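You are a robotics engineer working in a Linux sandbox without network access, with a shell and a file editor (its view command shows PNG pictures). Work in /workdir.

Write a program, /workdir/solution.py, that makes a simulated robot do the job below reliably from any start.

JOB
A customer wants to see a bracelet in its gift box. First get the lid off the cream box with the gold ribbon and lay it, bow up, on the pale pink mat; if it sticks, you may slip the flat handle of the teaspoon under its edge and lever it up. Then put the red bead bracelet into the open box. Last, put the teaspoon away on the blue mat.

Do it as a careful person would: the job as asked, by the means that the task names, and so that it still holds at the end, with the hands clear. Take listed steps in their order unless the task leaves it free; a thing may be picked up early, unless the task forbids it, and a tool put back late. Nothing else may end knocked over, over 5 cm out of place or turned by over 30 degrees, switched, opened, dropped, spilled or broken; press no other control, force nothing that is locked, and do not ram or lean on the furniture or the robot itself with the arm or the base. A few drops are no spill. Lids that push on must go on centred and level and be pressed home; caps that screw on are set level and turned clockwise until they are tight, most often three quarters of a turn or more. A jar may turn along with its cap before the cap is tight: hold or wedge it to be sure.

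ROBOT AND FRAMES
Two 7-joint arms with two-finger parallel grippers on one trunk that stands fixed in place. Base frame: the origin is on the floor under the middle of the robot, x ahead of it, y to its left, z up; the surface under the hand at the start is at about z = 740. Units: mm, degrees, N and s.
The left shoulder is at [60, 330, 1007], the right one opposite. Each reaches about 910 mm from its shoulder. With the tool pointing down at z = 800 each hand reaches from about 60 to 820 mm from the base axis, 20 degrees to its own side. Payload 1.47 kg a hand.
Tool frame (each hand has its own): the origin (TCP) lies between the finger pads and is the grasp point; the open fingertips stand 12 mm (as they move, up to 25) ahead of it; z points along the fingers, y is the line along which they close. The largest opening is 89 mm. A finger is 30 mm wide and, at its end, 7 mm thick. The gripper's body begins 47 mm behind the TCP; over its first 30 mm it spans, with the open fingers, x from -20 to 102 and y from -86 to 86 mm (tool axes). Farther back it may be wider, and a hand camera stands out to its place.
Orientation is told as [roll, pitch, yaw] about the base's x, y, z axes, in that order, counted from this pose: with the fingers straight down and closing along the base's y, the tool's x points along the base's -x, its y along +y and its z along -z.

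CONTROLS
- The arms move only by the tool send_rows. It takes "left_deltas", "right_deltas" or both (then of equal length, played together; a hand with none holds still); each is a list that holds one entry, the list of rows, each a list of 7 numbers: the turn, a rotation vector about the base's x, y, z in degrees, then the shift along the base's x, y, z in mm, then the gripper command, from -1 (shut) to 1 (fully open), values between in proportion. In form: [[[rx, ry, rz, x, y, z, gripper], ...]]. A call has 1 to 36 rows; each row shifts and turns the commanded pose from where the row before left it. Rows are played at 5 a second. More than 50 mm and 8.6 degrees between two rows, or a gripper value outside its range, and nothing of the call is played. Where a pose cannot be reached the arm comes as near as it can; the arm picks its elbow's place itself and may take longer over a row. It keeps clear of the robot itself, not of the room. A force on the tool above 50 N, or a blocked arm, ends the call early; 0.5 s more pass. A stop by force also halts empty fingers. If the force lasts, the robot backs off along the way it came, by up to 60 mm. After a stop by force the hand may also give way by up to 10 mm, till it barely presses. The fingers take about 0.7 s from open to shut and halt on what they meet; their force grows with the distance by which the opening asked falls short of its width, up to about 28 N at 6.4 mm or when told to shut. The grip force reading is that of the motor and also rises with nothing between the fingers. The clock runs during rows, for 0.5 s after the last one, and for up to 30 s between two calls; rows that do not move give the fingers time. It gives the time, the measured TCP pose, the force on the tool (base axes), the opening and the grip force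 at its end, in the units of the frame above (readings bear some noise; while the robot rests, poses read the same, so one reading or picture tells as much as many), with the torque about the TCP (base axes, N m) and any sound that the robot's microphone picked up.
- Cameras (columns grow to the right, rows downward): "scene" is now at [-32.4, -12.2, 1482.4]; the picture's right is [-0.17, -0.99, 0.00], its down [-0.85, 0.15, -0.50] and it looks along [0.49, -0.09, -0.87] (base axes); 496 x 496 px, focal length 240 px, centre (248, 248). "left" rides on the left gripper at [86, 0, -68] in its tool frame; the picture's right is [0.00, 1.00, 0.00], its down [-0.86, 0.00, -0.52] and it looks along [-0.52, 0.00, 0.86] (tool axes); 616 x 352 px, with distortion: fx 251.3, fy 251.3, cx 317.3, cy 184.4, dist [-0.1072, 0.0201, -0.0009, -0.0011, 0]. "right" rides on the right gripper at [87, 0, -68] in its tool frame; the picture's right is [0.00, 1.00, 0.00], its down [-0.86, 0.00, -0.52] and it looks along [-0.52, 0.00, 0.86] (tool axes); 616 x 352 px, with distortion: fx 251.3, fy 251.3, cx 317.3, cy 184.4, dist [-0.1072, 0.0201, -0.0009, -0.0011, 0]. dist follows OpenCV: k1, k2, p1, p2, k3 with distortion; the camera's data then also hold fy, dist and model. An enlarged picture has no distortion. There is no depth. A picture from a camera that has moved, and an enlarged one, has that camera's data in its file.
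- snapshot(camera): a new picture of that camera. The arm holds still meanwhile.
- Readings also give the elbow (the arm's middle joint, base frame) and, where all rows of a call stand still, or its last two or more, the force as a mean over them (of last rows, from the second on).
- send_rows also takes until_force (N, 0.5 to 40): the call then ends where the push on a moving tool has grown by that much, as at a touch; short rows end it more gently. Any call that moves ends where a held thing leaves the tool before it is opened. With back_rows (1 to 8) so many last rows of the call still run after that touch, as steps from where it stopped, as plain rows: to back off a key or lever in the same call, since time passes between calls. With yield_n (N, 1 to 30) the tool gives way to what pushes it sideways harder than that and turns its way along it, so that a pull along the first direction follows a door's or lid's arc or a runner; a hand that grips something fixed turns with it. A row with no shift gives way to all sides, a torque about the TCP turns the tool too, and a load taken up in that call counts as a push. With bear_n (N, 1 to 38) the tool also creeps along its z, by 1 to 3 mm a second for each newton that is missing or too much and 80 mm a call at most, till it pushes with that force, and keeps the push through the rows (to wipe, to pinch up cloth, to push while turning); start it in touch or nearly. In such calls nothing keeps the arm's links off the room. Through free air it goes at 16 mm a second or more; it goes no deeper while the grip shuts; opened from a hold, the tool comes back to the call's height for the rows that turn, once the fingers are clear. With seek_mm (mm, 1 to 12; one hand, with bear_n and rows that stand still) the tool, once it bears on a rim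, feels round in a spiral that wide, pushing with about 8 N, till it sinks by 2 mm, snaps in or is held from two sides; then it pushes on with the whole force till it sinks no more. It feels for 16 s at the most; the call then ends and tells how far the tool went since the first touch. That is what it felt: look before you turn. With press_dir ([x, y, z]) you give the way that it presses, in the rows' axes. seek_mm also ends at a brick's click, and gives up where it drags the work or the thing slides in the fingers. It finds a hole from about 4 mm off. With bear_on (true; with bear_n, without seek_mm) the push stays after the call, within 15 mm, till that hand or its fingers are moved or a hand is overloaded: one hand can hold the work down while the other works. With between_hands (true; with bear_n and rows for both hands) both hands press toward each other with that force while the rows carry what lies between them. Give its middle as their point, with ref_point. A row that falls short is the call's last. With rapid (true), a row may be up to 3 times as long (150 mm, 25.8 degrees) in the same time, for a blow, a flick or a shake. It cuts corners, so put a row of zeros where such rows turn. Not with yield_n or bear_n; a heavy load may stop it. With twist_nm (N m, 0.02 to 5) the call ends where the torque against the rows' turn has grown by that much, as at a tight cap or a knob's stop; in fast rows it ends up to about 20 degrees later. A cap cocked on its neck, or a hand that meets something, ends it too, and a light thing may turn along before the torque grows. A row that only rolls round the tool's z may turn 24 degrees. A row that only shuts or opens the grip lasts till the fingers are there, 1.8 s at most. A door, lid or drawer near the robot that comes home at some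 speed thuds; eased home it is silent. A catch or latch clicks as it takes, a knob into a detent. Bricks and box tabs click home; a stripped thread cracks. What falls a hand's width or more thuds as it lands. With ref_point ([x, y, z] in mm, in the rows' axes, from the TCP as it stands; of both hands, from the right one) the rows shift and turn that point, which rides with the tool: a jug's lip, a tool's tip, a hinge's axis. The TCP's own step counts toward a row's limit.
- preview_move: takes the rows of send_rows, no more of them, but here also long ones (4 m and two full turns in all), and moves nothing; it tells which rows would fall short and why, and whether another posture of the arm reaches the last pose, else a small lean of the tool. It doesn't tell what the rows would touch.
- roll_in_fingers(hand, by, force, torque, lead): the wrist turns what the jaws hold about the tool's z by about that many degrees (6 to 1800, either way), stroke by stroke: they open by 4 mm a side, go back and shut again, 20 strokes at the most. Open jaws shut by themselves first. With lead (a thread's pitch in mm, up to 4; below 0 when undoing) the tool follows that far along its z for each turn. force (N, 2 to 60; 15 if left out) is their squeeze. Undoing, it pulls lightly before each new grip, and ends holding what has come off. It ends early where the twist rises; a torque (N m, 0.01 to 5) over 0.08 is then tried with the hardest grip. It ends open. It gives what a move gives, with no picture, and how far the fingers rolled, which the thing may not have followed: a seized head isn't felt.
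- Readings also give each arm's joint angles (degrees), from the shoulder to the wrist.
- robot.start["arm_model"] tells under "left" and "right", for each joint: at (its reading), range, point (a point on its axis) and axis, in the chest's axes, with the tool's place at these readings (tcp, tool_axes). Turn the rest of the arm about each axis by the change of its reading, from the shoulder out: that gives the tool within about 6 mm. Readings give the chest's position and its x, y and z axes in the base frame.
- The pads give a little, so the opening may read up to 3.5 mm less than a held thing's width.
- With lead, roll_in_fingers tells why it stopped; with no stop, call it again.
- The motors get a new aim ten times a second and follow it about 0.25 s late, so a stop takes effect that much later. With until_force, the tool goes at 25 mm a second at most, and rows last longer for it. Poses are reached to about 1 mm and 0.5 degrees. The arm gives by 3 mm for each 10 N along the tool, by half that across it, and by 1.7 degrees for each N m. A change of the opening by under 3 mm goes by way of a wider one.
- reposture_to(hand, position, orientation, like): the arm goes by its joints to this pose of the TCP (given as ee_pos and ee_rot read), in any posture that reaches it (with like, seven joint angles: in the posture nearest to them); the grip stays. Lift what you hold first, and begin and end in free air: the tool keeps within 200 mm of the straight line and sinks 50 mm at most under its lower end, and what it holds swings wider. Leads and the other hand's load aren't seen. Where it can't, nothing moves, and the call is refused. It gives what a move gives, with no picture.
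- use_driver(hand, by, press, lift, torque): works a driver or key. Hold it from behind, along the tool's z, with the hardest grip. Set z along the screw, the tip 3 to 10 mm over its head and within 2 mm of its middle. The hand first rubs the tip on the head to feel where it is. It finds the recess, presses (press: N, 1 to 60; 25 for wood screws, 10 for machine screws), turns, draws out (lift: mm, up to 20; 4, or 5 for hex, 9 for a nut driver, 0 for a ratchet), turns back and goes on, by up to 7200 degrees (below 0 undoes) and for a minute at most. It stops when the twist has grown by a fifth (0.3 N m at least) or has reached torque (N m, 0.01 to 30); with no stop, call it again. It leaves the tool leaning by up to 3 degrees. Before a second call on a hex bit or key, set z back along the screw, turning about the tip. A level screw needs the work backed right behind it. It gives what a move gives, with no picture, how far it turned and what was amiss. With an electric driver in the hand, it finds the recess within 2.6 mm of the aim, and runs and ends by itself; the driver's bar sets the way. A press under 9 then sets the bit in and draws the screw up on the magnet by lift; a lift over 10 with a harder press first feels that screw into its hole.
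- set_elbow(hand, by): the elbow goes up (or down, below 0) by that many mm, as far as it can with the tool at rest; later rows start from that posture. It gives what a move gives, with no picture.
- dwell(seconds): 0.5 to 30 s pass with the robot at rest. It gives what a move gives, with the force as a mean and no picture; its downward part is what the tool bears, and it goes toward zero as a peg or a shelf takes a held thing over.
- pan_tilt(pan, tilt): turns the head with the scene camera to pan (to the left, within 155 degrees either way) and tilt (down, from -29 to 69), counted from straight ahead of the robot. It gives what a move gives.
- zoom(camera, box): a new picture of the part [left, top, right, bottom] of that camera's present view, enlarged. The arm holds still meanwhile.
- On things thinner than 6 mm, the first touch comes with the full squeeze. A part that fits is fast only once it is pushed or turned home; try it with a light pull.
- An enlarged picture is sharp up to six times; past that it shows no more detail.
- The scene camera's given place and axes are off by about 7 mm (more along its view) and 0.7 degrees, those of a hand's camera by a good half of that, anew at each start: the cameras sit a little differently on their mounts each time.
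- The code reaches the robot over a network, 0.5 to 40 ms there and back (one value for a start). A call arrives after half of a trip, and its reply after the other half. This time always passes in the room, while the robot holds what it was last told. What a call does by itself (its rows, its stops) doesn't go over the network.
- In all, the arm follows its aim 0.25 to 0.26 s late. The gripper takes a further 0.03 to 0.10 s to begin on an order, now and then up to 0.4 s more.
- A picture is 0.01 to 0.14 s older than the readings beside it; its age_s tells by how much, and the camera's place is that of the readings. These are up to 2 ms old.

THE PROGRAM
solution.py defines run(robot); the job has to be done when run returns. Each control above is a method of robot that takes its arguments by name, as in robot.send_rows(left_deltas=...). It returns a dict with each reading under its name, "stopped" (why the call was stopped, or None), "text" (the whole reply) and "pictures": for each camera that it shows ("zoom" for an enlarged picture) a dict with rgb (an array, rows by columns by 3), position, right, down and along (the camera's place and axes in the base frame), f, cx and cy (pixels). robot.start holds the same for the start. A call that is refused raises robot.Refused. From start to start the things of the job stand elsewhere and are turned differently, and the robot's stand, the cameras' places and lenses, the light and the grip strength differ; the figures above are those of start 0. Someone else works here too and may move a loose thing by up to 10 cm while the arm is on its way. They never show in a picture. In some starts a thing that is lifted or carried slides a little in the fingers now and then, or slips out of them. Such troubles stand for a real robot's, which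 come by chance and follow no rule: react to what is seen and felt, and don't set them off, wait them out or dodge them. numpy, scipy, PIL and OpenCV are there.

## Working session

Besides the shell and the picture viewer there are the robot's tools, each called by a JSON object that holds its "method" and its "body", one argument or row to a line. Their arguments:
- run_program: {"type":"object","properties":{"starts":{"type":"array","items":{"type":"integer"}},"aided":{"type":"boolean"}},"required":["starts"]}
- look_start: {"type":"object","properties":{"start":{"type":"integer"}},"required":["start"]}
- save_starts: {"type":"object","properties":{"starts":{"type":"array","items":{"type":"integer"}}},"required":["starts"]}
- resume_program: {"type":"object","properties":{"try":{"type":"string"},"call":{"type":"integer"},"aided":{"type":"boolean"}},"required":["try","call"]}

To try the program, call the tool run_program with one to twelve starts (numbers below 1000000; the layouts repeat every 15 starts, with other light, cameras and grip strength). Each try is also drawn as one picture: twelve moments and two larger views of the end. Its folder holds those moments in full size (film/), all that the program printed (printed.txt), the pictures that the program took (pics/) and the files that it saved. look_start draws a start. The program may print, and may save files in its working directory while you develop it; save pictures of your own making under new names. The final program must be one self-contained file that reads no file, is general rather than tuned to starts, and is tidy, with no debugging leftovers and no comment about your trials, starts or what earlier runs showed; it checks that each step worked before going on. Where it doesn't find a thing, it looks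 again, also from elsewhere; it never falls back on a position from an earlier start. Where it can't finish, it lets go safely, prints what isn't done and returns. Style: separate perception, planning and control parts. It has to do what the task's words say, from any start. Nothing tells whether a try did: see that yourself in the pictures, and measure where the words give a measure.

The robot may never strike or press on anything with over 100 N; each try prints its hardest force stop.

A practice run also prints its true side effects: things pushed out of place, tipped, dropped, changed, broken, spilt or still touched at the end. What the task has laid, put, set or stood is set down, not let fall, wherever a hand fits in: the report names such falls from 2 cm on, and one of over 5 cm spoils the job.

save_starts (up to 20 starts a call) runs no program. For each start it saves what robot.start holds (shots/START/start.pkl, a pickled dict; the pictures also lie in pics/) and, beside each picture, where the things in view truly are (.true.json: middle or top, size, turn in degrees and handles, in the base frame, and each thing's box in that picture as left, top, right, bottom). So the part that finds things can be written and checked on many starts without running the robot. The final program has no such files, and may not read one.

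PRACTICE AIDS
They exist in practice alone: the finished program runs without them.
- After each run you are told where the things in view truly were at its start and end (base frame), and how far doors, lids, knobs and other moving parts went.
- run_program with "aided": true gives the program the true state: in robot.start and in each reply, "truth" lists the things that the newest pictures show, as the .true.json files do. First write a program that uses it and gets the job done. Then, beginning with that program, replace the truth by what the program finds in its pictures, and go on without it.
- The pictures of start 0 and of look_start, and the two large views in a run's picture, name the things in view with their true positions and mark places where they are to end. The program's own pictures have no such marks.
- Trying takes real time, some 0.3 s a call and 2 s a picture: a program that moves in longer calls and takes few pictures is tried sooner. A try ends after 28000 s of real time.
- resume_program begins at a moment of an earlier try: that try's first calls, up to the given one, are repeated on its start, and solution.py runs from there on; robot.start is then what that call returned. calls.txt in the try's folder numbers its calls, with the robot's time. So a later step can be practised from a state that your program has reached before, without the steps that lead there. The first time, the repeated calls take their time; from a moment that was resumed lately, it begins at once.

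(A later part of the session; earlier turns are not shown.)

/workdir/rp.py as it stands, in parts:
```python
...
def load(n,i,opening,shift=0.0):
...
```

{"method": "run_program", "body": {
  "starts": [200012,210001,220008,230004,240005,250011,260002,270008,280004,290005,300011,310002]
}}

```text
start 200012: the program ran to its end; ended at 179 s after 119 calls; force stops 0; side effects: none; picture: runs/030_start200012/film.png
truly, at the start (base frame, mm): box lid middle [790.0, 0.0, 782.0], turned 90.0 degrees; pink bead mat middle [588.0, -398.0, 742.0], turned 89.0 degrees; red stock bracelet middle [605.0, 228.0, 744.0], turned -107.0 degrees; gift box middle [790.0, 0.0, 761.0], turned 90.0 degrees; bead spoon middle [466.0, 212.0, 747.0], turned 23.0 degrees; blue bead mat middle [558.0, -32.0, 742.0], turned 89.0 degrees; spring bead stopper middle [596.0, -127.0, 749.0], turned 45.0 degrees; long ruler middle [520.0, -31.0, 745.0], turned 95.0 degrees; short ruler middle [500.0, -385.0, 745.0], turned 88.0 degrees; spring bead stopper middle [637.0, -74.0, 749.0], turned 80.0 degrees
truly, at the end (base frame, mm): box lid middle [603.0, -317.0, 770.0], turned 98.0 degrees; pink bead mat middle [588.0, -398.0, 742.0], turned 89.0 degrees; red stock bracelet middle [793.0, 2.0, 748.0], turned -5.0 degrees; gift box middle [791.0, 0.0, 761.0], turned 108.0 degrees; bead spoon middle [598.0, 17.0, 751.0], turned 84.0 degrees; blue bead mat middle [558.0, -32.0, 742.0], turned 89.0 degrees
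truly, parts that move: far bead box lid turns from 0 (shut) to 115 (open) degrees: -0 at the start, -0 to -0 on the way, -0 at the end; cleaner lid turns from 0 (shut) to 100 (open) degrees: -0 at the start, -0 to -0 on the way, -0 at the end
Trying again: the spoon is no longer seen where it was.
The lid is on the pink mat, the bracelet in the box and the spoon on the blue mat.

start 210001: the program ran to its end; ended at 147 s after 100 calls; force stops 0; side effects: none; picture: runs/030_start210001/film.png
truly, at the start (base frame, mm): box lid middle [590.0, 50.0, 782.0], turned 90.0 degrees; pink bead mat middle [388.0, -348.0, 742.0], turned 88.0 degrees; red stock bracelet middle [453.0, 275.0, 744.0], turned -56.0 degrees; gift box middle [590.0, 50.0, 761.0], turned 90.0 degrees; bead spoon middle [270.0, 277.0, 747.0], turned 7.0 degrees; blue bead mat middle [358.0, 18.0, 742.0], turned 89.0 degrees; spring bead stopper middle [396.0, -77.0, 749.0], turned 45.0 degrees; spring bead stopper middle [437.0, -24.0, 749.0], turned 80.0 degrees; purple bracelet middle [630.0, 245.0, 852.0], turned 90.0 degrees; long ruler middle [320.0, 18.0, 745.0], turned 95.0 degrees; far bead box lid middle [679.0, -160.0, 778.0], turned to -0.0 degrees (shut 0.0, open 115.0); teal jar cap middle [600.0, 400.0, 809.0], turned 90.0 degrees; far bead box middle [679.0, -159.0, 758.0], turned 90.0 degrees; bracelet arm middle [630.0, 220.0, 810.0], turned 90.0 degrees; measuring jug middle [460.0, 490.0, 812.0], turned 30.0 degrees; short ruler middle [300.0, -336.0, 745.0], turned 88.0 degrees
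truly, at the end (base frame, mm): box lid middle [414.0, -346.0, 770.0], turned 98.0 degrees; pink bead mat middle [388.0, -348.0, 742.0], turned 88.0 degrees; red stock bracelet middle [589.0, 52.0, 748.0], turned 38.0 degrees; gift box middle [591.0, 49.0, 761.0], turned 90.0 degrees; bead spoon middle [396.0, 76.0, 751.0], turned 82.0 degrees; blue bead mat middle [358.0, 18.0, 742.0], turned 89.0 degrees; silver loop earring middle [403.0, -507.0, 1122.0], turned 90.0 degrees; wire script pendant middle [366.0, -581.0, 1108.0], turned 90.0 degrees; red link middle [410.0, -691.0, 1140.0], turned to 0.0 degrees (shut 0.0, open 75.0); measuring jug middle [460.0, 490.0, 812.0], turned 30.0 degrees; short ruler middle [300.0, -336.0, 745.0], turned 88.0 degrees
truly, parts that move: far bead box lid turns from 0 (shut) to 115 (open) degrees: -0 at the start, -0 to -0 on the way, -0 at the end; near bead box lid turns from 0 (shut) to 115 (open) degrees: -0 at the start, -0 to -0 on the way, -0 at the end; red link turns from 0 (shut) to 75 (open) degrees: 0 at the start, 0 to 0 on the way, 0 at the end; red link turns from 0 (shut) to 75 (open) degrees: -0 at the start, -0 to -0 on the way, -0 at the end; red link turns from 0 (shut) to 75 (open) degrees: 0 at the start, 0 to 0 on the way, 0 at the end
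The lid is on the pink mat, the bracelet in the box and the spoon on the blue mat.

start 220008: the program ran to its end; ended at 168 s after 111 calls; force stops 0; side effects: none; picture: runs/030_start220008/film.png
truly, at the start (base frame, mm): box lid middle [790.0, 50.0, 782.0], turned 90.0 degrees; pink bead mat middle [588.0, -348.0, 742.0], turned 89.0 degrees; red stock bracelet middle [716.0, 266.0, 744.0], turned -22.0 degrees; gift box middle [790.0, 50.0, 761.0], turned 90.0 degrees; bead spoon middle [476.0, 260.0, 747.0], turned 29.0 degrees; blue bead mat middle [558.0, 18.0, 742.0], turned 89.0 degrees; short ruler middle [500.0, -335.0, 745.0], turned 88.0 degrees; spring bead stopper middle [596.0, -77.0, 749.0], turned 45.0 degrees; measuring jug middle [660.0, 490.0, 812.0], turned 30.0 degrees; long ruler middle [520.0, 19.0, 745.0], turned 95.0 degrees; spring bead stopper middle [637.0, -24.0, 749.0], turned 80.0 degrees; wire script pendant middle [566.0, -581.0, 1108.0], turned 90.0 degrees; purple bracelet middle [830.0, 245.0, 852.0], turned 90.0 degrees; teal jar cap middle [800.0, 400.0, 809.0], turned 90.0 degrees
truly, at the end (base frame, mm): box lid middle [619.0, -280.0, 770.0], turned 100.0 degrees; pink bead mat middle [588.0, -348.0, 742.0], turned 89.0 degrees; red stock bracelet middle [788.0, 53.0, 748.0], turned 81.0 degrees; gift box middle [790.0, 51.0, 761.0], turned 105.0 degrees; bead spoon middle [612.0, 67.0, 751.0], turned 66.0 degrees; blue bead mat middle [558.0, 18.0, 742.0], turned 89.0 degrees
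truly, parts that move: far bead box lid turns from 0 (shut) to 115 (open) degrees: -0 at the start, -0 to -0 on the way, -0 at the end; cleaner lid turns from 0 (shut) to 100 (open) degrees: -0 at the start, -0 to -0 on the way, -0 at the end
Trying again: the spoon is no longer seen where it was.
The lid is on the pink mat, the bracelet in the box and the spoon on the blue mat.

start 230004: the program ran to its end; ended at 149 s after 100 calls; force stops 0; side effects: none; picture: runs/030_start230004/film.png
truly, at the start (base frame, mm): box lid middle [790.0, 50.0, 782.0], turned 90.0 degrees; pink bead mat middle [588.0, -348.0, 742.0], turned 89.0 degrees; red stock bracelet middle [647.0, 272.0, 744.0], turned 36.0 degrees; gift box middle [790.0, 50.0, 761.0], turned 90.0 degrees; bead spoon middle [520.0, 270.0, 747.0], turned 90.0 degrees; blue bead mat middle [558.0, 18.0, 742.0], turned 89.0 degrees; long ruler middle [520.0, 19.0, 745.0], turned 95.0 degrees; spring bead stopper middle [596.0, -77.0, 749.0], turned 45.0 degrees; short ruler middle [500.0, -335.0, 745.0], turned 88.0 degrees; spring bead stopper middle [637.0, -24.0, 749.0], turned 80.0 degrees; measuring jug middle [660.0, 490.0, 812.0], turned 30.0 degrees; purple bracelet middle [830.0, 245.0, 852.0], turned 90.0 degrees
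truly, at the end (base frame, mm): box lid middle [611.0, -283.0, 770.0], turned 100.0 degrees; pink bead mat middle [588.0, -348.0, 742.0], turned 89.0 degrees; red stock bracelet middle [792.0, 54.0, 748.0], turned 136.0 degrees; gift box middle [791.0, 52.0, 761.0], turned 105.0 degrees; bead spoon middle [586.0, 68.0, 751.0], turned 89.0 degrees; blue bead mat middle [558.0, 18.0, 742.0], turned 89.0 degrees
truly, parts that move: far bead box lid turns from 0 (shut) to 115 (open) degrees: -0 at the start, -0 to -0 on the way, -0 at the end; cleaner lid turns from 0 (shut) to 100 (open) degrees: -0 at the start, -0 to -0 on the way, -0 at the end
The lid is on the pink mat, the bracelet in the box and the spoon on the blue mat.

start 240005: the program ran to its end; ended at 148 s after 100 calls; force stops 0; side effects: none; picture: runs/030_start240005/film.png
truly, at the start (base frame, mm): box lid middle [790.0, 50.0, 782.0], turned 90.0 degrees; pink bead mat middle [588.0, -348.0, 742.0], turned 88.0 degrees; red stock bracelet middle [632.0, 258.0, 744.0], turned 6.0 degrees; gift box middle [790.0, 50.0, 761.0], turned 90.0 degrees; bead spoon middle [503.0, 260.0, 747.0], turned -178.0 degrees; blue bead mat middle [558.0, 18.0, 742.0], turned 89.0 degrees; long ruler middle [520.0, 18.0, 745.0], turned 95.0 degrees; spring bead stopper middle [596.0, -77.0, 749.0], turned 45.0 degrees; spring bead stopper middle [637.0, -24.0, 749.0], turned 80.0 degrees; short ruler middle [500.0, -336.0, 745.0], turned 88.0 degrees
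truly, at the end (base frame, mm): box lid middle [613.0, -283.0, 770.0], turned 101.0 degrees; pink bead mat middle [588.0, -348.0, 742.0], turned 89.0 degrees; red stock bracelet middle [787.0, 50.0, 748.0], turned 105.0 degrees; gift box middle [788.0, 50.0, 761.0], turned 105.0 degrees; bead spoon middle [601.0, 55.0, 751.0], turned -103.0 degrees; blue bead mat middle [558.0, 18.0, 742.0], turned 89.0 degrees
truly, parts that move: far bead box lid turns from 0 (shut) to 115 (open) degrees: -0 at the start, -0 to -0 on the way, -0 at the end; cleaner lid turns from 0 (shut) to 100 (open) degrees: -0 at the start, -0 to -0 on the way, -0 at the end
The lid is on the pink mat, the bracelet in the box and the spoon on the blue mat.

start 250011: the program ran to its end; ended at 153 s after 103 calls; force stops 0; side effects: none; picture: runs/030_start250011/film.png
truly, at the start (base frame, mm): box lid middle [790.0, 100.0, 782.0], turned 90.0 degrees; pink bead mat middle [588.0, -298.0, 742.0], turned 88.0 degrees; red stock bracelet middle [680.0, 310.0, 744.0], turned 90.0 degrees; gift box middle [790.0, 100.0, 761.0], turned 90.0 degrees; bead spoon middle [505.0, 307.0, 747.0], turned -160.0 degrees; blue bead mat middle [558.0, 68.0, 742.0], turned 89.0 degrees; short ruler middle [500.0, -286.0, 745.0], turned 88.0 degrees; spring bead stopper middle [596.0, -27.0, 749.0], turned 45.0 degrees; long ruler middle [520.0, 68.0, 745.0], turned 95.0 degrees; spring bead stopper middle [637.0, 26.0, 749.0], turned 80.0 degrees; measuring jug middle [660.0, 540.0, 812.0], turned 30.0 degrees; purple bracelet middle [830.0, 295.0, 852.0], turned 90.0 degrees
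truly, at the end (base frame, mm): box lid middle [619.0, -281.0, 770.0], turned 103.0 degrees; pink bead mat middle [588.0, -298.0, 742.0], turned 89.0 degrees; red stock bracelet middle [788.0, 102.0, 748.0], turned -169.0 degrees; gift box middle [789.0, 100.0, 761.0], turned 105.0 degrees; bead spoon middle [591.0, 100.0, 751.0], turned -101.0 degrees; blue bead mat middle [558.0, 68.0, 742.0], turned 89.0 degrees
truly, parts that move: far bead box lid turns from 0 (shut) to 115 (open) degrees: -0 at the start, -0 to -0 on the way, -0 at the end; cleaner lid turns from 0 (shut) to 100 (open) degrees: -0 at the start, -0 to -0 on the way, -0 at the end
The lid is on the pink mat, the bracelet in the box and the spoon on the blue mat.

start 260002: the program ran to its end; ended at 158 s after 104 calls; force stops 0; side effects: none; picture: runs/030_start260002/film.png
truly, at the start (base frame, mm): box lid middle [740.0, 100.0, 782.0], turned 90.0 degrees; pink bead mat middle [538.0, -298.0, 742.0], turned 89.0 degrees; red stock bracelet middle [645.0, 329.0, 744.0], turned 101.0 degrees; gift box middle [740.0, 100.0, 761.0], turned 90.0 degrees; bead spoon middle [394.0, 329.0, 747.0], turned 140.0 degrees; blue bead mat middle [508.0, 68.0, 742.0], turned 89.0 degrees; short ruler middle [450.0, -285.0, 745.0], turned 88.0 degrees; spring bead stopper middle [546.0, -27.0, 749.0], turned 45.0 degrees; long ruler middle [470.0, 68.0, 745.0], turned 95.0 degrees; spring bead stopper middle [587.0, 26.0, 749.0], turned 80.0 degrees
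truly, at the end (base frame, mm): box lid middle [572.0, -302.0, 770.0], turned 110.0 degrees; pink bead mat middle [538.0, -298.0, 742.0], turned 89.0 degrees; red stock bracelet middle [737.0, 104.0, 748.0], turned -164.0 degrees; gift box middle [739.0, 100.0, 761.0], turned 90.0 degrees; bead spoon middle [530.0, 132.0, 751.0], turned 95.0 degrees; blue bead mat middle [508.0, 68.0, 742.0], turned 89.0 degrees
truly, parts that move: far bead box lid turns from 0 (shut) to 115 (open) degrees: -0 at the start, -0 to -0 on the way, -0 at the end; cleaner lid turns from 0 (shut) to 100 (open) degrees: -0 at the start, -0 to -0 on the way, -0 at the end
The lid is on the pink mat, the bracelet in the box and the spoon on the blue mat.

start 270008: the program ran to its end; ended at 151 s after 100 calls; force stops 0; side effects: none; picture: runs/030_start270008/film.png
truly, at the start (base frame, mm): box lid middle [740.0, 100.0, 782.0], turned 90.0 degrees; pink bead mat middle [538.0, -298.0, 742.0], turned 88.0 degrees; red stock bracelet middle [639.0, 322.0, 744.0], turned -81.0 degrees; gift box middle [740.0, 100.0, 761.0], turned 90.0 degrees; bead spoon middle [400.0, 350.0, 747.0], turned -10.0 degrees; blue bead mat middle [508.0, 68.0, 742.0], turned 89.0 degrees; spring bead stopper middle [546.0, -27.0, 749.0], turned 45.0 degrees; long ruler middle [470.0, 68.0, 745.0], turned 95.0 degrees; short ruler middle [450.0, -286.0, 745.0], turned 88.0 degrees; spring bead stopper middle [587.0, 26.0, 749.0], turned 80.0 degrees; purple bracelet middle [780.0, 295.0, 852.0], turned 90.0 degrees; measuring jug middle [610.0, 540.0, 812.0], turned 30.0 degrees
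truly, at the end (base frame, mm): box lid middle [571.0, -297.0, 770.0], turned 110.0 degrees; pink bead mat middle [538.0, -298.0, 742.0], turned 88.0 degrees; red stock bracelet middle [738.0, 102.0, 748.0], turned 19.0 degrees; gift box middle [739.0, 100.0, 761.0], turned 90.0 degrees; bead spoon middle [532.0, 117.0, 751.0], turned -85.0 degrees; blue bead mat middle [508.0, 68.0, 742.0], turned 89.0 degrees
truly, parts that move: far bead box lid turns from 0 (shut) to 115 (open) degrees: -0 at the start, -0 to -0 on the way, -0 at the end; cleaner lid turns from 0 (shut) to 100 (open) degrees: -0 at the start, -0 to -0 on the way, -0 at the end
The lid is on the pink mat, the bracelet in the box and the spoon on the blue mat.

start 280004: the program ran to its end; ended at 151 s after 99 calls; force stops 0; side effects: none; picture: runs/030_start280004/film.png
truly, at the start (base frame, mm): box lid middle [740.0, 100.0, 782.0], turned 90.0 degrees; pink bead mat middle [538.0, -298.0, 742.0], turned 89.0 degrees; red stock bracelet middle [557.0, 317.0, 744.0], turned 147.0 degrees; gift box middle [740.0, 100.0, 761.0], turned 90.0 degrees; bead spoon middle [413.0, 338.0, 747.0], turned 7.0 degrees; blue bead mat middle [508.0, 68.0, 742.0], turned 89.0 degrees; spring bead stopper middle [546.0, -27.0, 749.0], turned 45.0 degrees; spring bead stopper middle [587.0, 26.0, 749.0], turned 80.0 degrees; long ruler middle [470.0, 68.0, 745.0], turned 95.0 degrees; short ruler middle [450.0, -285.0, 745.0], turned 88.0 degrees; purple bracelet middle [780.0, 295.0, 852.0], turned 90.0 degrees; measuring jug middle [610.0, 540.0, 812.0], turned 30.0 degrees; teal jar cap middle [750.0, 450.0, 809.0], turned 90.0 degrees; far bead box lid middle [829.0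, -110.0, 778.0], turned to -0.0 degrees (shut 0.0, open 115.0); bracelet arm middle [780.0, 270.0, 810.0], turned 90.0 degrees; far bead box middle [829.0, -109.0, 758.0], turned 90.0 degrees
truly, at the end (base frame, mm): box lid middle [568.0, -297.0, 770.0], turned 110.0 degrees; pink bead mat middle [538.0, -298.0, 742.0], turned 89.0 degrees; red stock bracelet middle [740.0, 102.0, 748.0], turned -116.0 degrees; gift box middle [740.0, 100.0, 761.0], turned 90.0 degrees; bead spoon middle [531.0, 128.0, 751.0], turned -84.0 degrees; blue bead mat middle [508.0, 68.0, 742.0], turned 89.0 degrees
truly, parts that move: far bead box lid turns from 0 (shut) to 115 (open) degrees: -0 at the start, -0 to -0 on the way, -0 at the end; cleaner lid turns from 0 (shut) to 100 (open) degrees: -0 at the start, -0 to -0 on the way, -0 at the end
The lid is on the pink mat, the bracelet in the box and the spoon on the blue mat.

start 290005: the program ran to its end; ended at 172 s after 114 calls; force stops 0; side effects: none; picture: runs/030_start290005/film.png
truly, at the start (base frame, mm): box lid middle [790.0, 50.0, 782.0], turned 90.0 degrees; pink bead mat middle [588.0, -348.0, 742.0], turned 89.0 degrees; red stock bracelet middle [724.0, 258.0, 744.0], turned -96.0 degrees; gift box middle [790.0, 50.0, 761.0], turned 90.0 degrees; bead spoon middle [552.0, 272.0, 747.0], turned -143.0 degrees; blue bead mat middle [558.0, 18.0, 742.0], turned 89.0 degrees; long ruler middle [520.0, 19.0, 745.0], turned 95.0 degrees; short ruler middle [500.0, -335.0, 745.0], turned 88.0 degrees; spring bead stopper middle [596.0, -77.0, 749.0], turned 45.0 degrees; spring bead stopper middle [637.0, -24.0, 749.0], turned 80.0 degrees; measuring jug middle [660.0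, 490.0, 812.0], turned 30.0 degrees; purple bracelet middle [830.0, 245.0, 852.0], turned 90.0 degrees
truly, at the end (base frame, mm): box lid middle [615.0, -278.0, 770.0], turned 100.0 degrees; pink bead mat middle [588.0, -348.0, 742.0], turned 89.0 degrees; red stock bracelet middle [791.0, 51.0, 748.0], turned 8.0 degrees; gift box middle [791.0, 49.0, 761.0], turned 104.0 degrees; bead spoon middle [604.0, 51.0, 751.0], turned -111.0 degrees; blue bead mat middle [558.0, 18.0, 742.0], turned 89.0 degrees
truly, parts that move: far bead box lid turns from 0 (shut) to 115 (open) degrees: -0 at the start, -0 to -0 on the way, -0 at the end; cleaner lid turns from 0 (shut) to 100 (open) degrees: -0 at the start, -0 to -0 on the way, -0 at the end
Trying again: the spoon is no longer seen where it was.
The lid is on the pink mat, the bracelet in the box and the spoon on the blue mat.

start 300011: the program ran to its end; ended at 146 s after 99 calls; force stops 0; side effects: none; picture: runs/030_start300011/film.png
truly, at the start (base frame, mm): box lid middle [790.0, 50.0, 782.0], turned 90.0 degrees; pink bead mat middle [588.0, -348.0, 742.0], turned 89.0 degrees; red stock bracelet middle [707.0, 272.0, 744.0], turned -25.0 degrees; gift box middle [790.0, 50.0, 761.0], turned 90.0 degrees; bead spoon middle [486.0, 234.0, 747.0], turned -4.0 degrees; blue bead mat middle [558.0, 18.0, 742.0], turned 89.0 degrees; measuring jug middle [660.0, 490.0, 812.0], turned 30.0 degrees; long ruler middle [520.0, 19.0, 745.0], turned 95.0 degrees; spring bead stopper middle [596.0, -77.0, 749.0], turned 45.0 degrees; purple bracelet middle [830.0, 245.0, 852.0], turned 90.0 degrees; teal jar cap middle [800.0, 400.0, 809.0], turned 90.0 degrees; spring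 bead stopper middle [637.0, -24.0, 749.0], turned 80.0 degrees; short ruler middle [500.0, -335.0, 745.0], turned 88.0 degrees
truly, at the end (base frame, mm): box lid middle [618.0, -286.0, 770.0], turned 109.0 degrees; pink bead mat middle [588.0, -348.0, 742.0], turned 89.0 degrees; red stock bracelet middle [789.0, 51.0, 748.0], turned 71.0 degrees; gift box middle [789.0, 50.0, 761.0], turned 104.0 degrees; bead spoon middle [588.0, 49.0, 751.0], turned -94.0 degrees; blue bead mat middle [558.0, 18.0, 742.0], turned 89.0 degrees
truly, parts that move: far bead box lid turns from 0 (shut) to 115 (open) degrees: -0 at the start, -0 to -0 on the way, -0 at the end
The lid is on the pink mat, the bracelet in the box and the spoon on the blue mat.

start 310002: the program ran to its end; ended at 174 s after 118 calls; force stops 0; side effects: none; picture: runs/030_start310002/film.png
truly, at the start (base frame, mm): box lid middle [790.0, 50.0, 782.0], turned 90.0 degrees; pink bead mat middle [588.0, -348.0, 742.0], turned 89.0 degrees; red stock bracelet middle [720.0, 280.0, 744.0], turned -109.0 degrees; gift box middle [790.0, 50.0, 761.0], turned 90.0 degrees; bead spoon middle [546.0, 274.0, 747.0], turned 134.0 degrees; blue bead mat middle [558.0, 18.0, 742.0], turned 89.0 degrees; long ruler middle [520.0, 19.0, 745.0], turned 95.0 degrees; spring bead stopper middle [596.0, -77.0, 749.0], turned 45.0 degrees; short ruler middle [500.0, -335.0, 745.0], turned 88.0 degrees; spring bead stopper middle [637.0, -24.0, 749.0], turned 80.0 degrees
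truly, at the end (base frame, mm): box lid middle [619.0, -274.0, 770.0], turned 100.0 degrees; pink bead mat middle [588.0, -348.0, 742.0], turned 89.0 degrees; red stock bracelet middle [791.0, 55.0, 748.0], turned -9.0 degrees; gift box middle [789.0, 52.0, 761.0], turned 104.0 degrees; bead spoon middle [594.0, 44.0, 751.0], turned 82.0 degrees; blue bead mat middle [558.0, 18.0, 742.0], turned 89.0 degrees
truly, parts that move: far bead box lid turns from 0 (shut) to 115 (open) degrees: -0 at the start, -0 to -0 on the way, -0 at the end; cleaner lid turns from 0 (shut) to 100 (open) degrees: -0 at the start, -0 to -0 on the way, -0 at the end
Trying again: the spoon is no longer seen where it was.
The lid is on the pink mat, the bracelet in the box and the spoon on the blue mat.
```

{"method": "run_program", "body": {
  "starts": [320010,330004,340003]
}}

```text
start 320010: the program ran to its end; ended at 153 s after 101 calls; force stops 0; side effects: none; picture: runs/031_start320010/film.png
truly, at the start (base frame, mm): box lid middle [690.0, 50.0, 782.0], turned 90.0 degrees; pink bead mat middle [488.0, -348.0, 742.0], turned 89.0 degrees; red stock bracelet middle [612.0, 294.0, 744.0], turned 85.0 degrees; gift box middle [690.0, 50.0, 761.0], turned 90.0 degrees; bead spoon middle [363.0, 256.0, 747.0], turned 24.0 degrees; blue bead mat middle [458.0, 18.0, 742.0], turned 89.0 degrees; spring bead stopper middle [496.0, -77.0, 749.0], turned 45.0 degrees; spring bead stopper middle [537.0, -24.0, 749.0], turned 80.0 degrees; long ruler middle [420.0, 18.0, 745.0], turned 95.0 degrees; short ruler middle [400.0, -335.0, 745.0], turned 88.0 degrees; far bead box lid middle [779.0, -160.0, 778.0], turned to -0.0 degrees (shut 0.0,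 open 115.0); purple bracelet middle [730.0, 245.0, 852.0], turned 90.0 degrees; far bead box middle [779.0, -159.0, 758.0], turned 90.0 degrees; measuring jug middle [560.0, 490.0, 812.0], turned 30.0 degrees; teal jar cap middle [700.0, 400.0, 809.0], turned 90.0 degrees; bracelet arm middle [730.0, 220.0, 810.0], turned 90.0 degrees
truly, at the end (base frame, mm): box lid middle [526.0, -334.0, 770.0], turned 105.0 degrees; pink bead mat middle [488.0, -348.0, 742.0], turned 89.0 degrees; red stock bracelet middle [689.0, 52.0, 748.0], turned -179.0 degrees; gift box middle [690.0, 51.0, 761.0], turned 90.0 degrees; bead spoon middle [493.0, 46.0, 751.0], turned 84.0 degrees; blue bead mat middle [458.0, 18.0, 742.0], turned 89.0 degrees; short ruler middle [400.0, -335.0, 745.0], turned 88.0 degrees
truly, parts that move: far bead box lid turns from 0 (shut) to 115 (open) degrees: -0 at the start, -0 to -0 on the way, -0 at the end; near bead box lid turns from 0 (shut) to 115 (open) degrees: -0 at the start, -0 to -0 on the way, -0 at the end
The lid is on the pink mat, the bracelet in the box and the spoon on the blue mat.

start 330004: the program ran to its end; ended at 156 s after 100 calls; force stops 0; side effects: none; picture: runs/031_start330004/film.png
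truly, at the start (base frame, mm): box lid middle [740.0, 50.0, 782.0], turned 90.0 degrees; pink bead mat middle [538.0, -348.0, 742.0], turned 89.0 degrees; red stock bracelet middle [659.0, 259.0, 744.0], turned -85.0 degrees; gift box middle [740.0, 50.0, 761.0], turned 90.0 degrees; bead spoon middle [430.0, 291.0, 747.0], turned 10.0 degrees; blue bead mat middle [508.0, 18.0, 742.0], turned 89.0 degrees; long ruler middle [470.0, 18.0, 745.0], turned 95.0 degrees; spring bead stopper middle [546.0, -77.0, 749.0], turned 45.0 degrees; spring bead stopper middle [587.0, -24.0, 749.0], turned 80.0 degrees; short ruler middle [450.0, -335.0, 745.0], turned 88.0 degrees; measuring jug middle [610.0, 490.0, 812.0], turned 30.0 degrees; purple bracelet middle [780.0, 245.0, 852.0], turned 90.0 degrees
truly, at the end (base frame, mm): box lid middle [577.0, -294.0, 770.0], turned 108.0 degrees; pink bead mat middle [538.0, -348.0, 742.0], turned 89.0 degrees; red stock bracelet middle [745.0, 50.0, 748.0], turned 19.0 degrees; gift box middle [743.0, 51.0, 761.0], turned 90.0 degrees; bead spoon middle [560.0, 58.0, 751.0], turned 70.0 degrees; blue bead mat middle [508.0, 18.0, 742.0], turned 89.0 degrees
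truly, parts that move: far bead box lid turns from 0 (shut) to 115 (open) degrees: -0 at the start, -0 to -0 on the way, -0 at the end; cleaner lid turns from 0 (shut) to 100 (open) degrees: -0 at the start, -0 to -0 on the way, -0 at the end
The lid is on the pink mat, the bracelet in the box and the spoon on the blue mat.

start 340003: the program ran to its end; ended at 153 s after 100 calls; force stops 0; side effects: none; picture: runs/031_start340003/film.png
truly, at the start (base frame, mm): box lid middle [790.0, 50.0, 782.0], turned 90.0 degrees; pink bead mat middle [588.0, -348.0, 742.0], turned 88.0 degrees; red stock bracelet middle [635.0, 271.0, 744.0], turned -76.0 degrees; gift box middle [790.0, 50.0, 761.0], turned 90.0 degrees; bead spoon middle [520.0, 270.0, 747.0], turned 90.0 degrees; blue bead mat middle [558.0, 18.0, 742.0], turned 89.0 degrees; spring bead stopper middle [596.0, -77.0, 749.0], turned 45.0 degrees; long ruler middle [520.0, 18.0, 745.0], turned 95.0 degrees; short ruler middle [500.0, -336.0, 745.0], turned 88.0 degrees; spring bead stopper middle [637.0, -24.0, 749.0], turned 80.0 degrees
truly, at the end (base frame, mm): box lid middle [617.0, -283.0, 770.0], turned 109.0 degrees; pink bead mat middle [588.0, -348.0, 742.0], turned 89.0 degrees; red stock bracelet middle [791.0, 52.0, 748.0], turned 25.0 degrees; gift box middle [790.0, 49.0, 761.0], turned 104.0 degrees; bead spoon middle [582.0, 50.0, 751.0], turned 91.0 degrees; blue bead mat middle [558.0, 18.0, 742.0], turned 89.0 degrees
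truly, parts that move: far bead box lid turns from 0 (shut) to 115 (open) degrees: -0 at the start, -0 to -0 on the way, -0 at the end; cleaner lid turns from 0 (shut) to 100 (open) degrees: -0 at the start, -0 to -0 on the way, -0 at the end
The lid is on the pink mat, the bracelet in the box and the spoon on the blue mat.
```

```bash
cd /workdir && python endm.py runs/030_start* runs/031_start* && python - <<'EOF'
import cv2,glob,numpy as np
im=cv2.imread('pics/m.png');cv2.imwrite('pics/m1.png',cv2.resize(im,None,fx=0.8,fy=0.8,interpolation=cv2.INTER_AREA))
rows=[]
for n in (200012,220008,290005,310002):
    ps=sorted(glob.glob(f'runs/030_start{n}/pics/*_left.png'))
    import json
    low=[p for p in ps if json.load(open(p[:-3]+'json'))['position'][2]<945][-4:]
    row=[]
    for p in low:
        t=cv2.resize(cv2.imread(p),(231,132),interpolation=cv2.INTER_AREA);cv2.putText(t,f"{n}:{p[-12:-9]}",(3,14),0,0.5,(0,0,255),1);row.append(t)
    rows.append(np.hstack(row))
cv2.imwrite('pics/m2.png',np.vstack(rows))
EOF
cmp solution.py final.py && cmp solution.py runs/031_start340003/solution.py && echo same
```

```text
same
```

View /workdir/pics/m1.png

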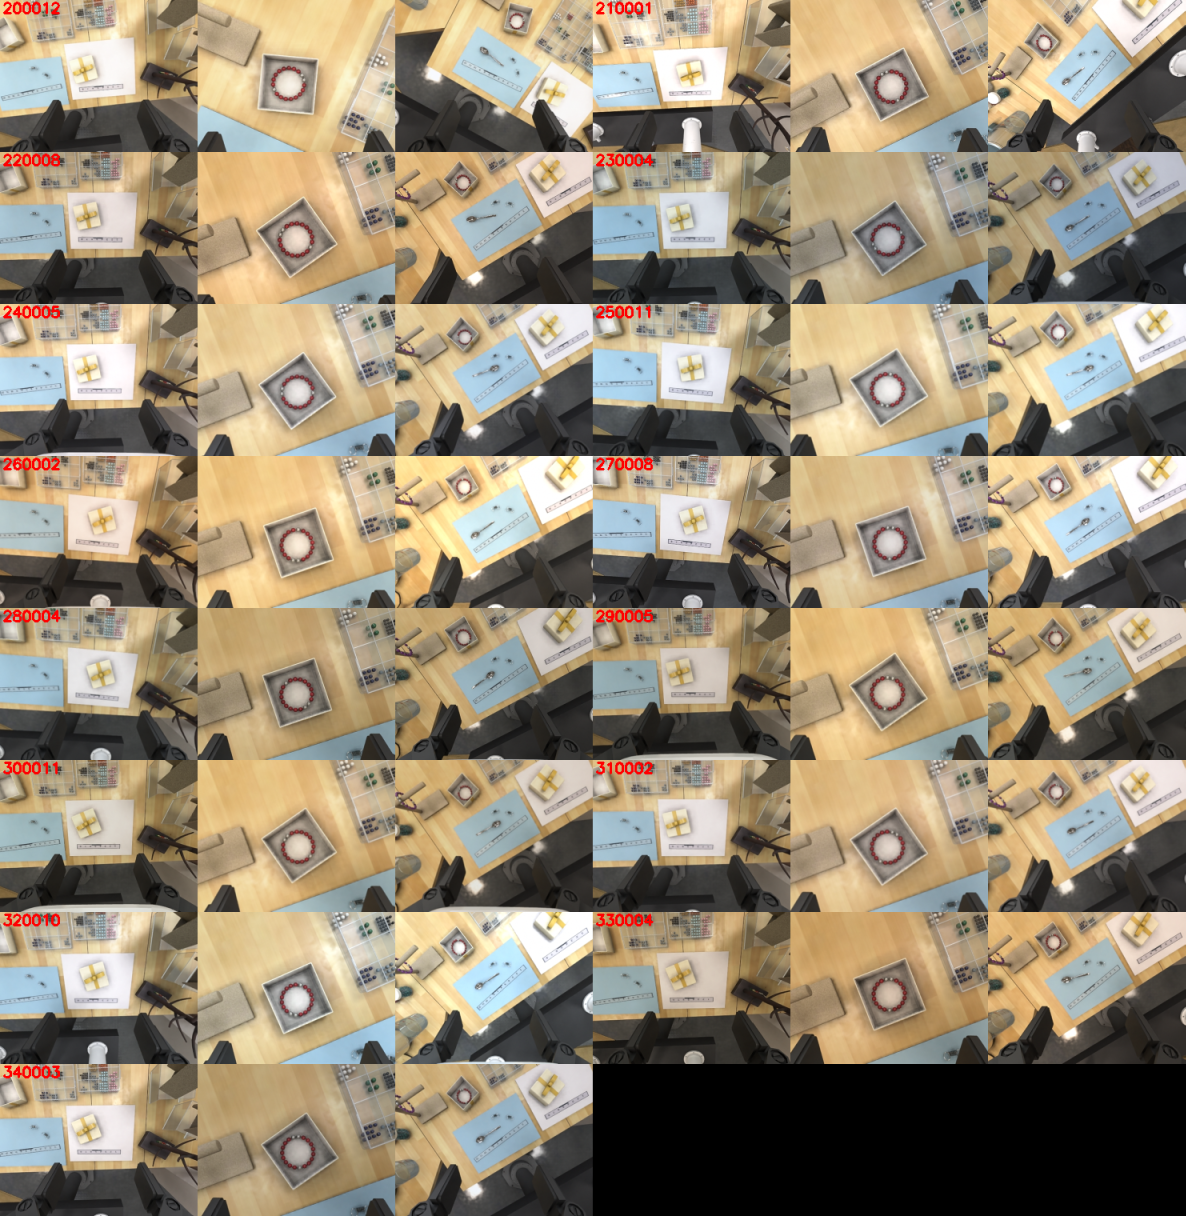

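View /workdir/pics/m2.png

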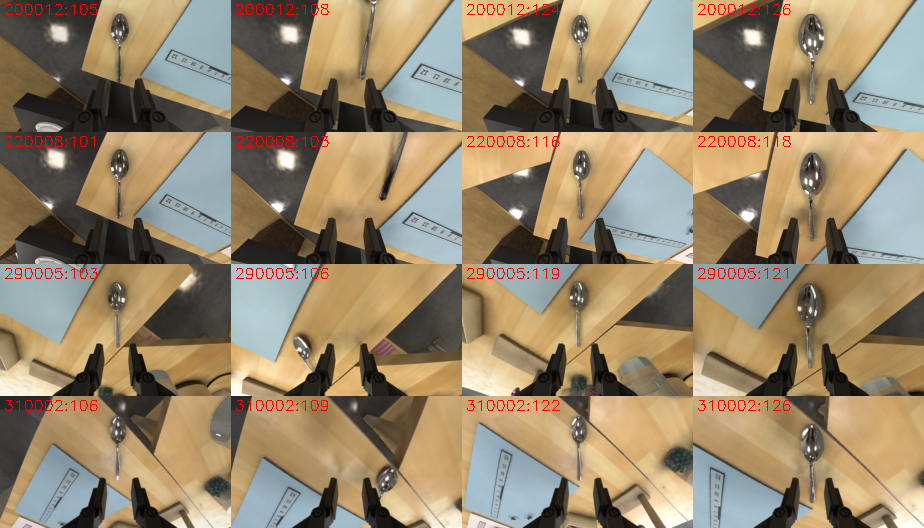

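```bash
cd /workdir && cmp solution.py final.py && cmp solution.py good_v3.py && wc -l solution.py && python3 -m py_compile solution.py && echo compiles && grep -nE "open\(|truth|imwrite|pickle|\.save\(" solution.py || true
```

```text
1221 solution.py
compiles
```

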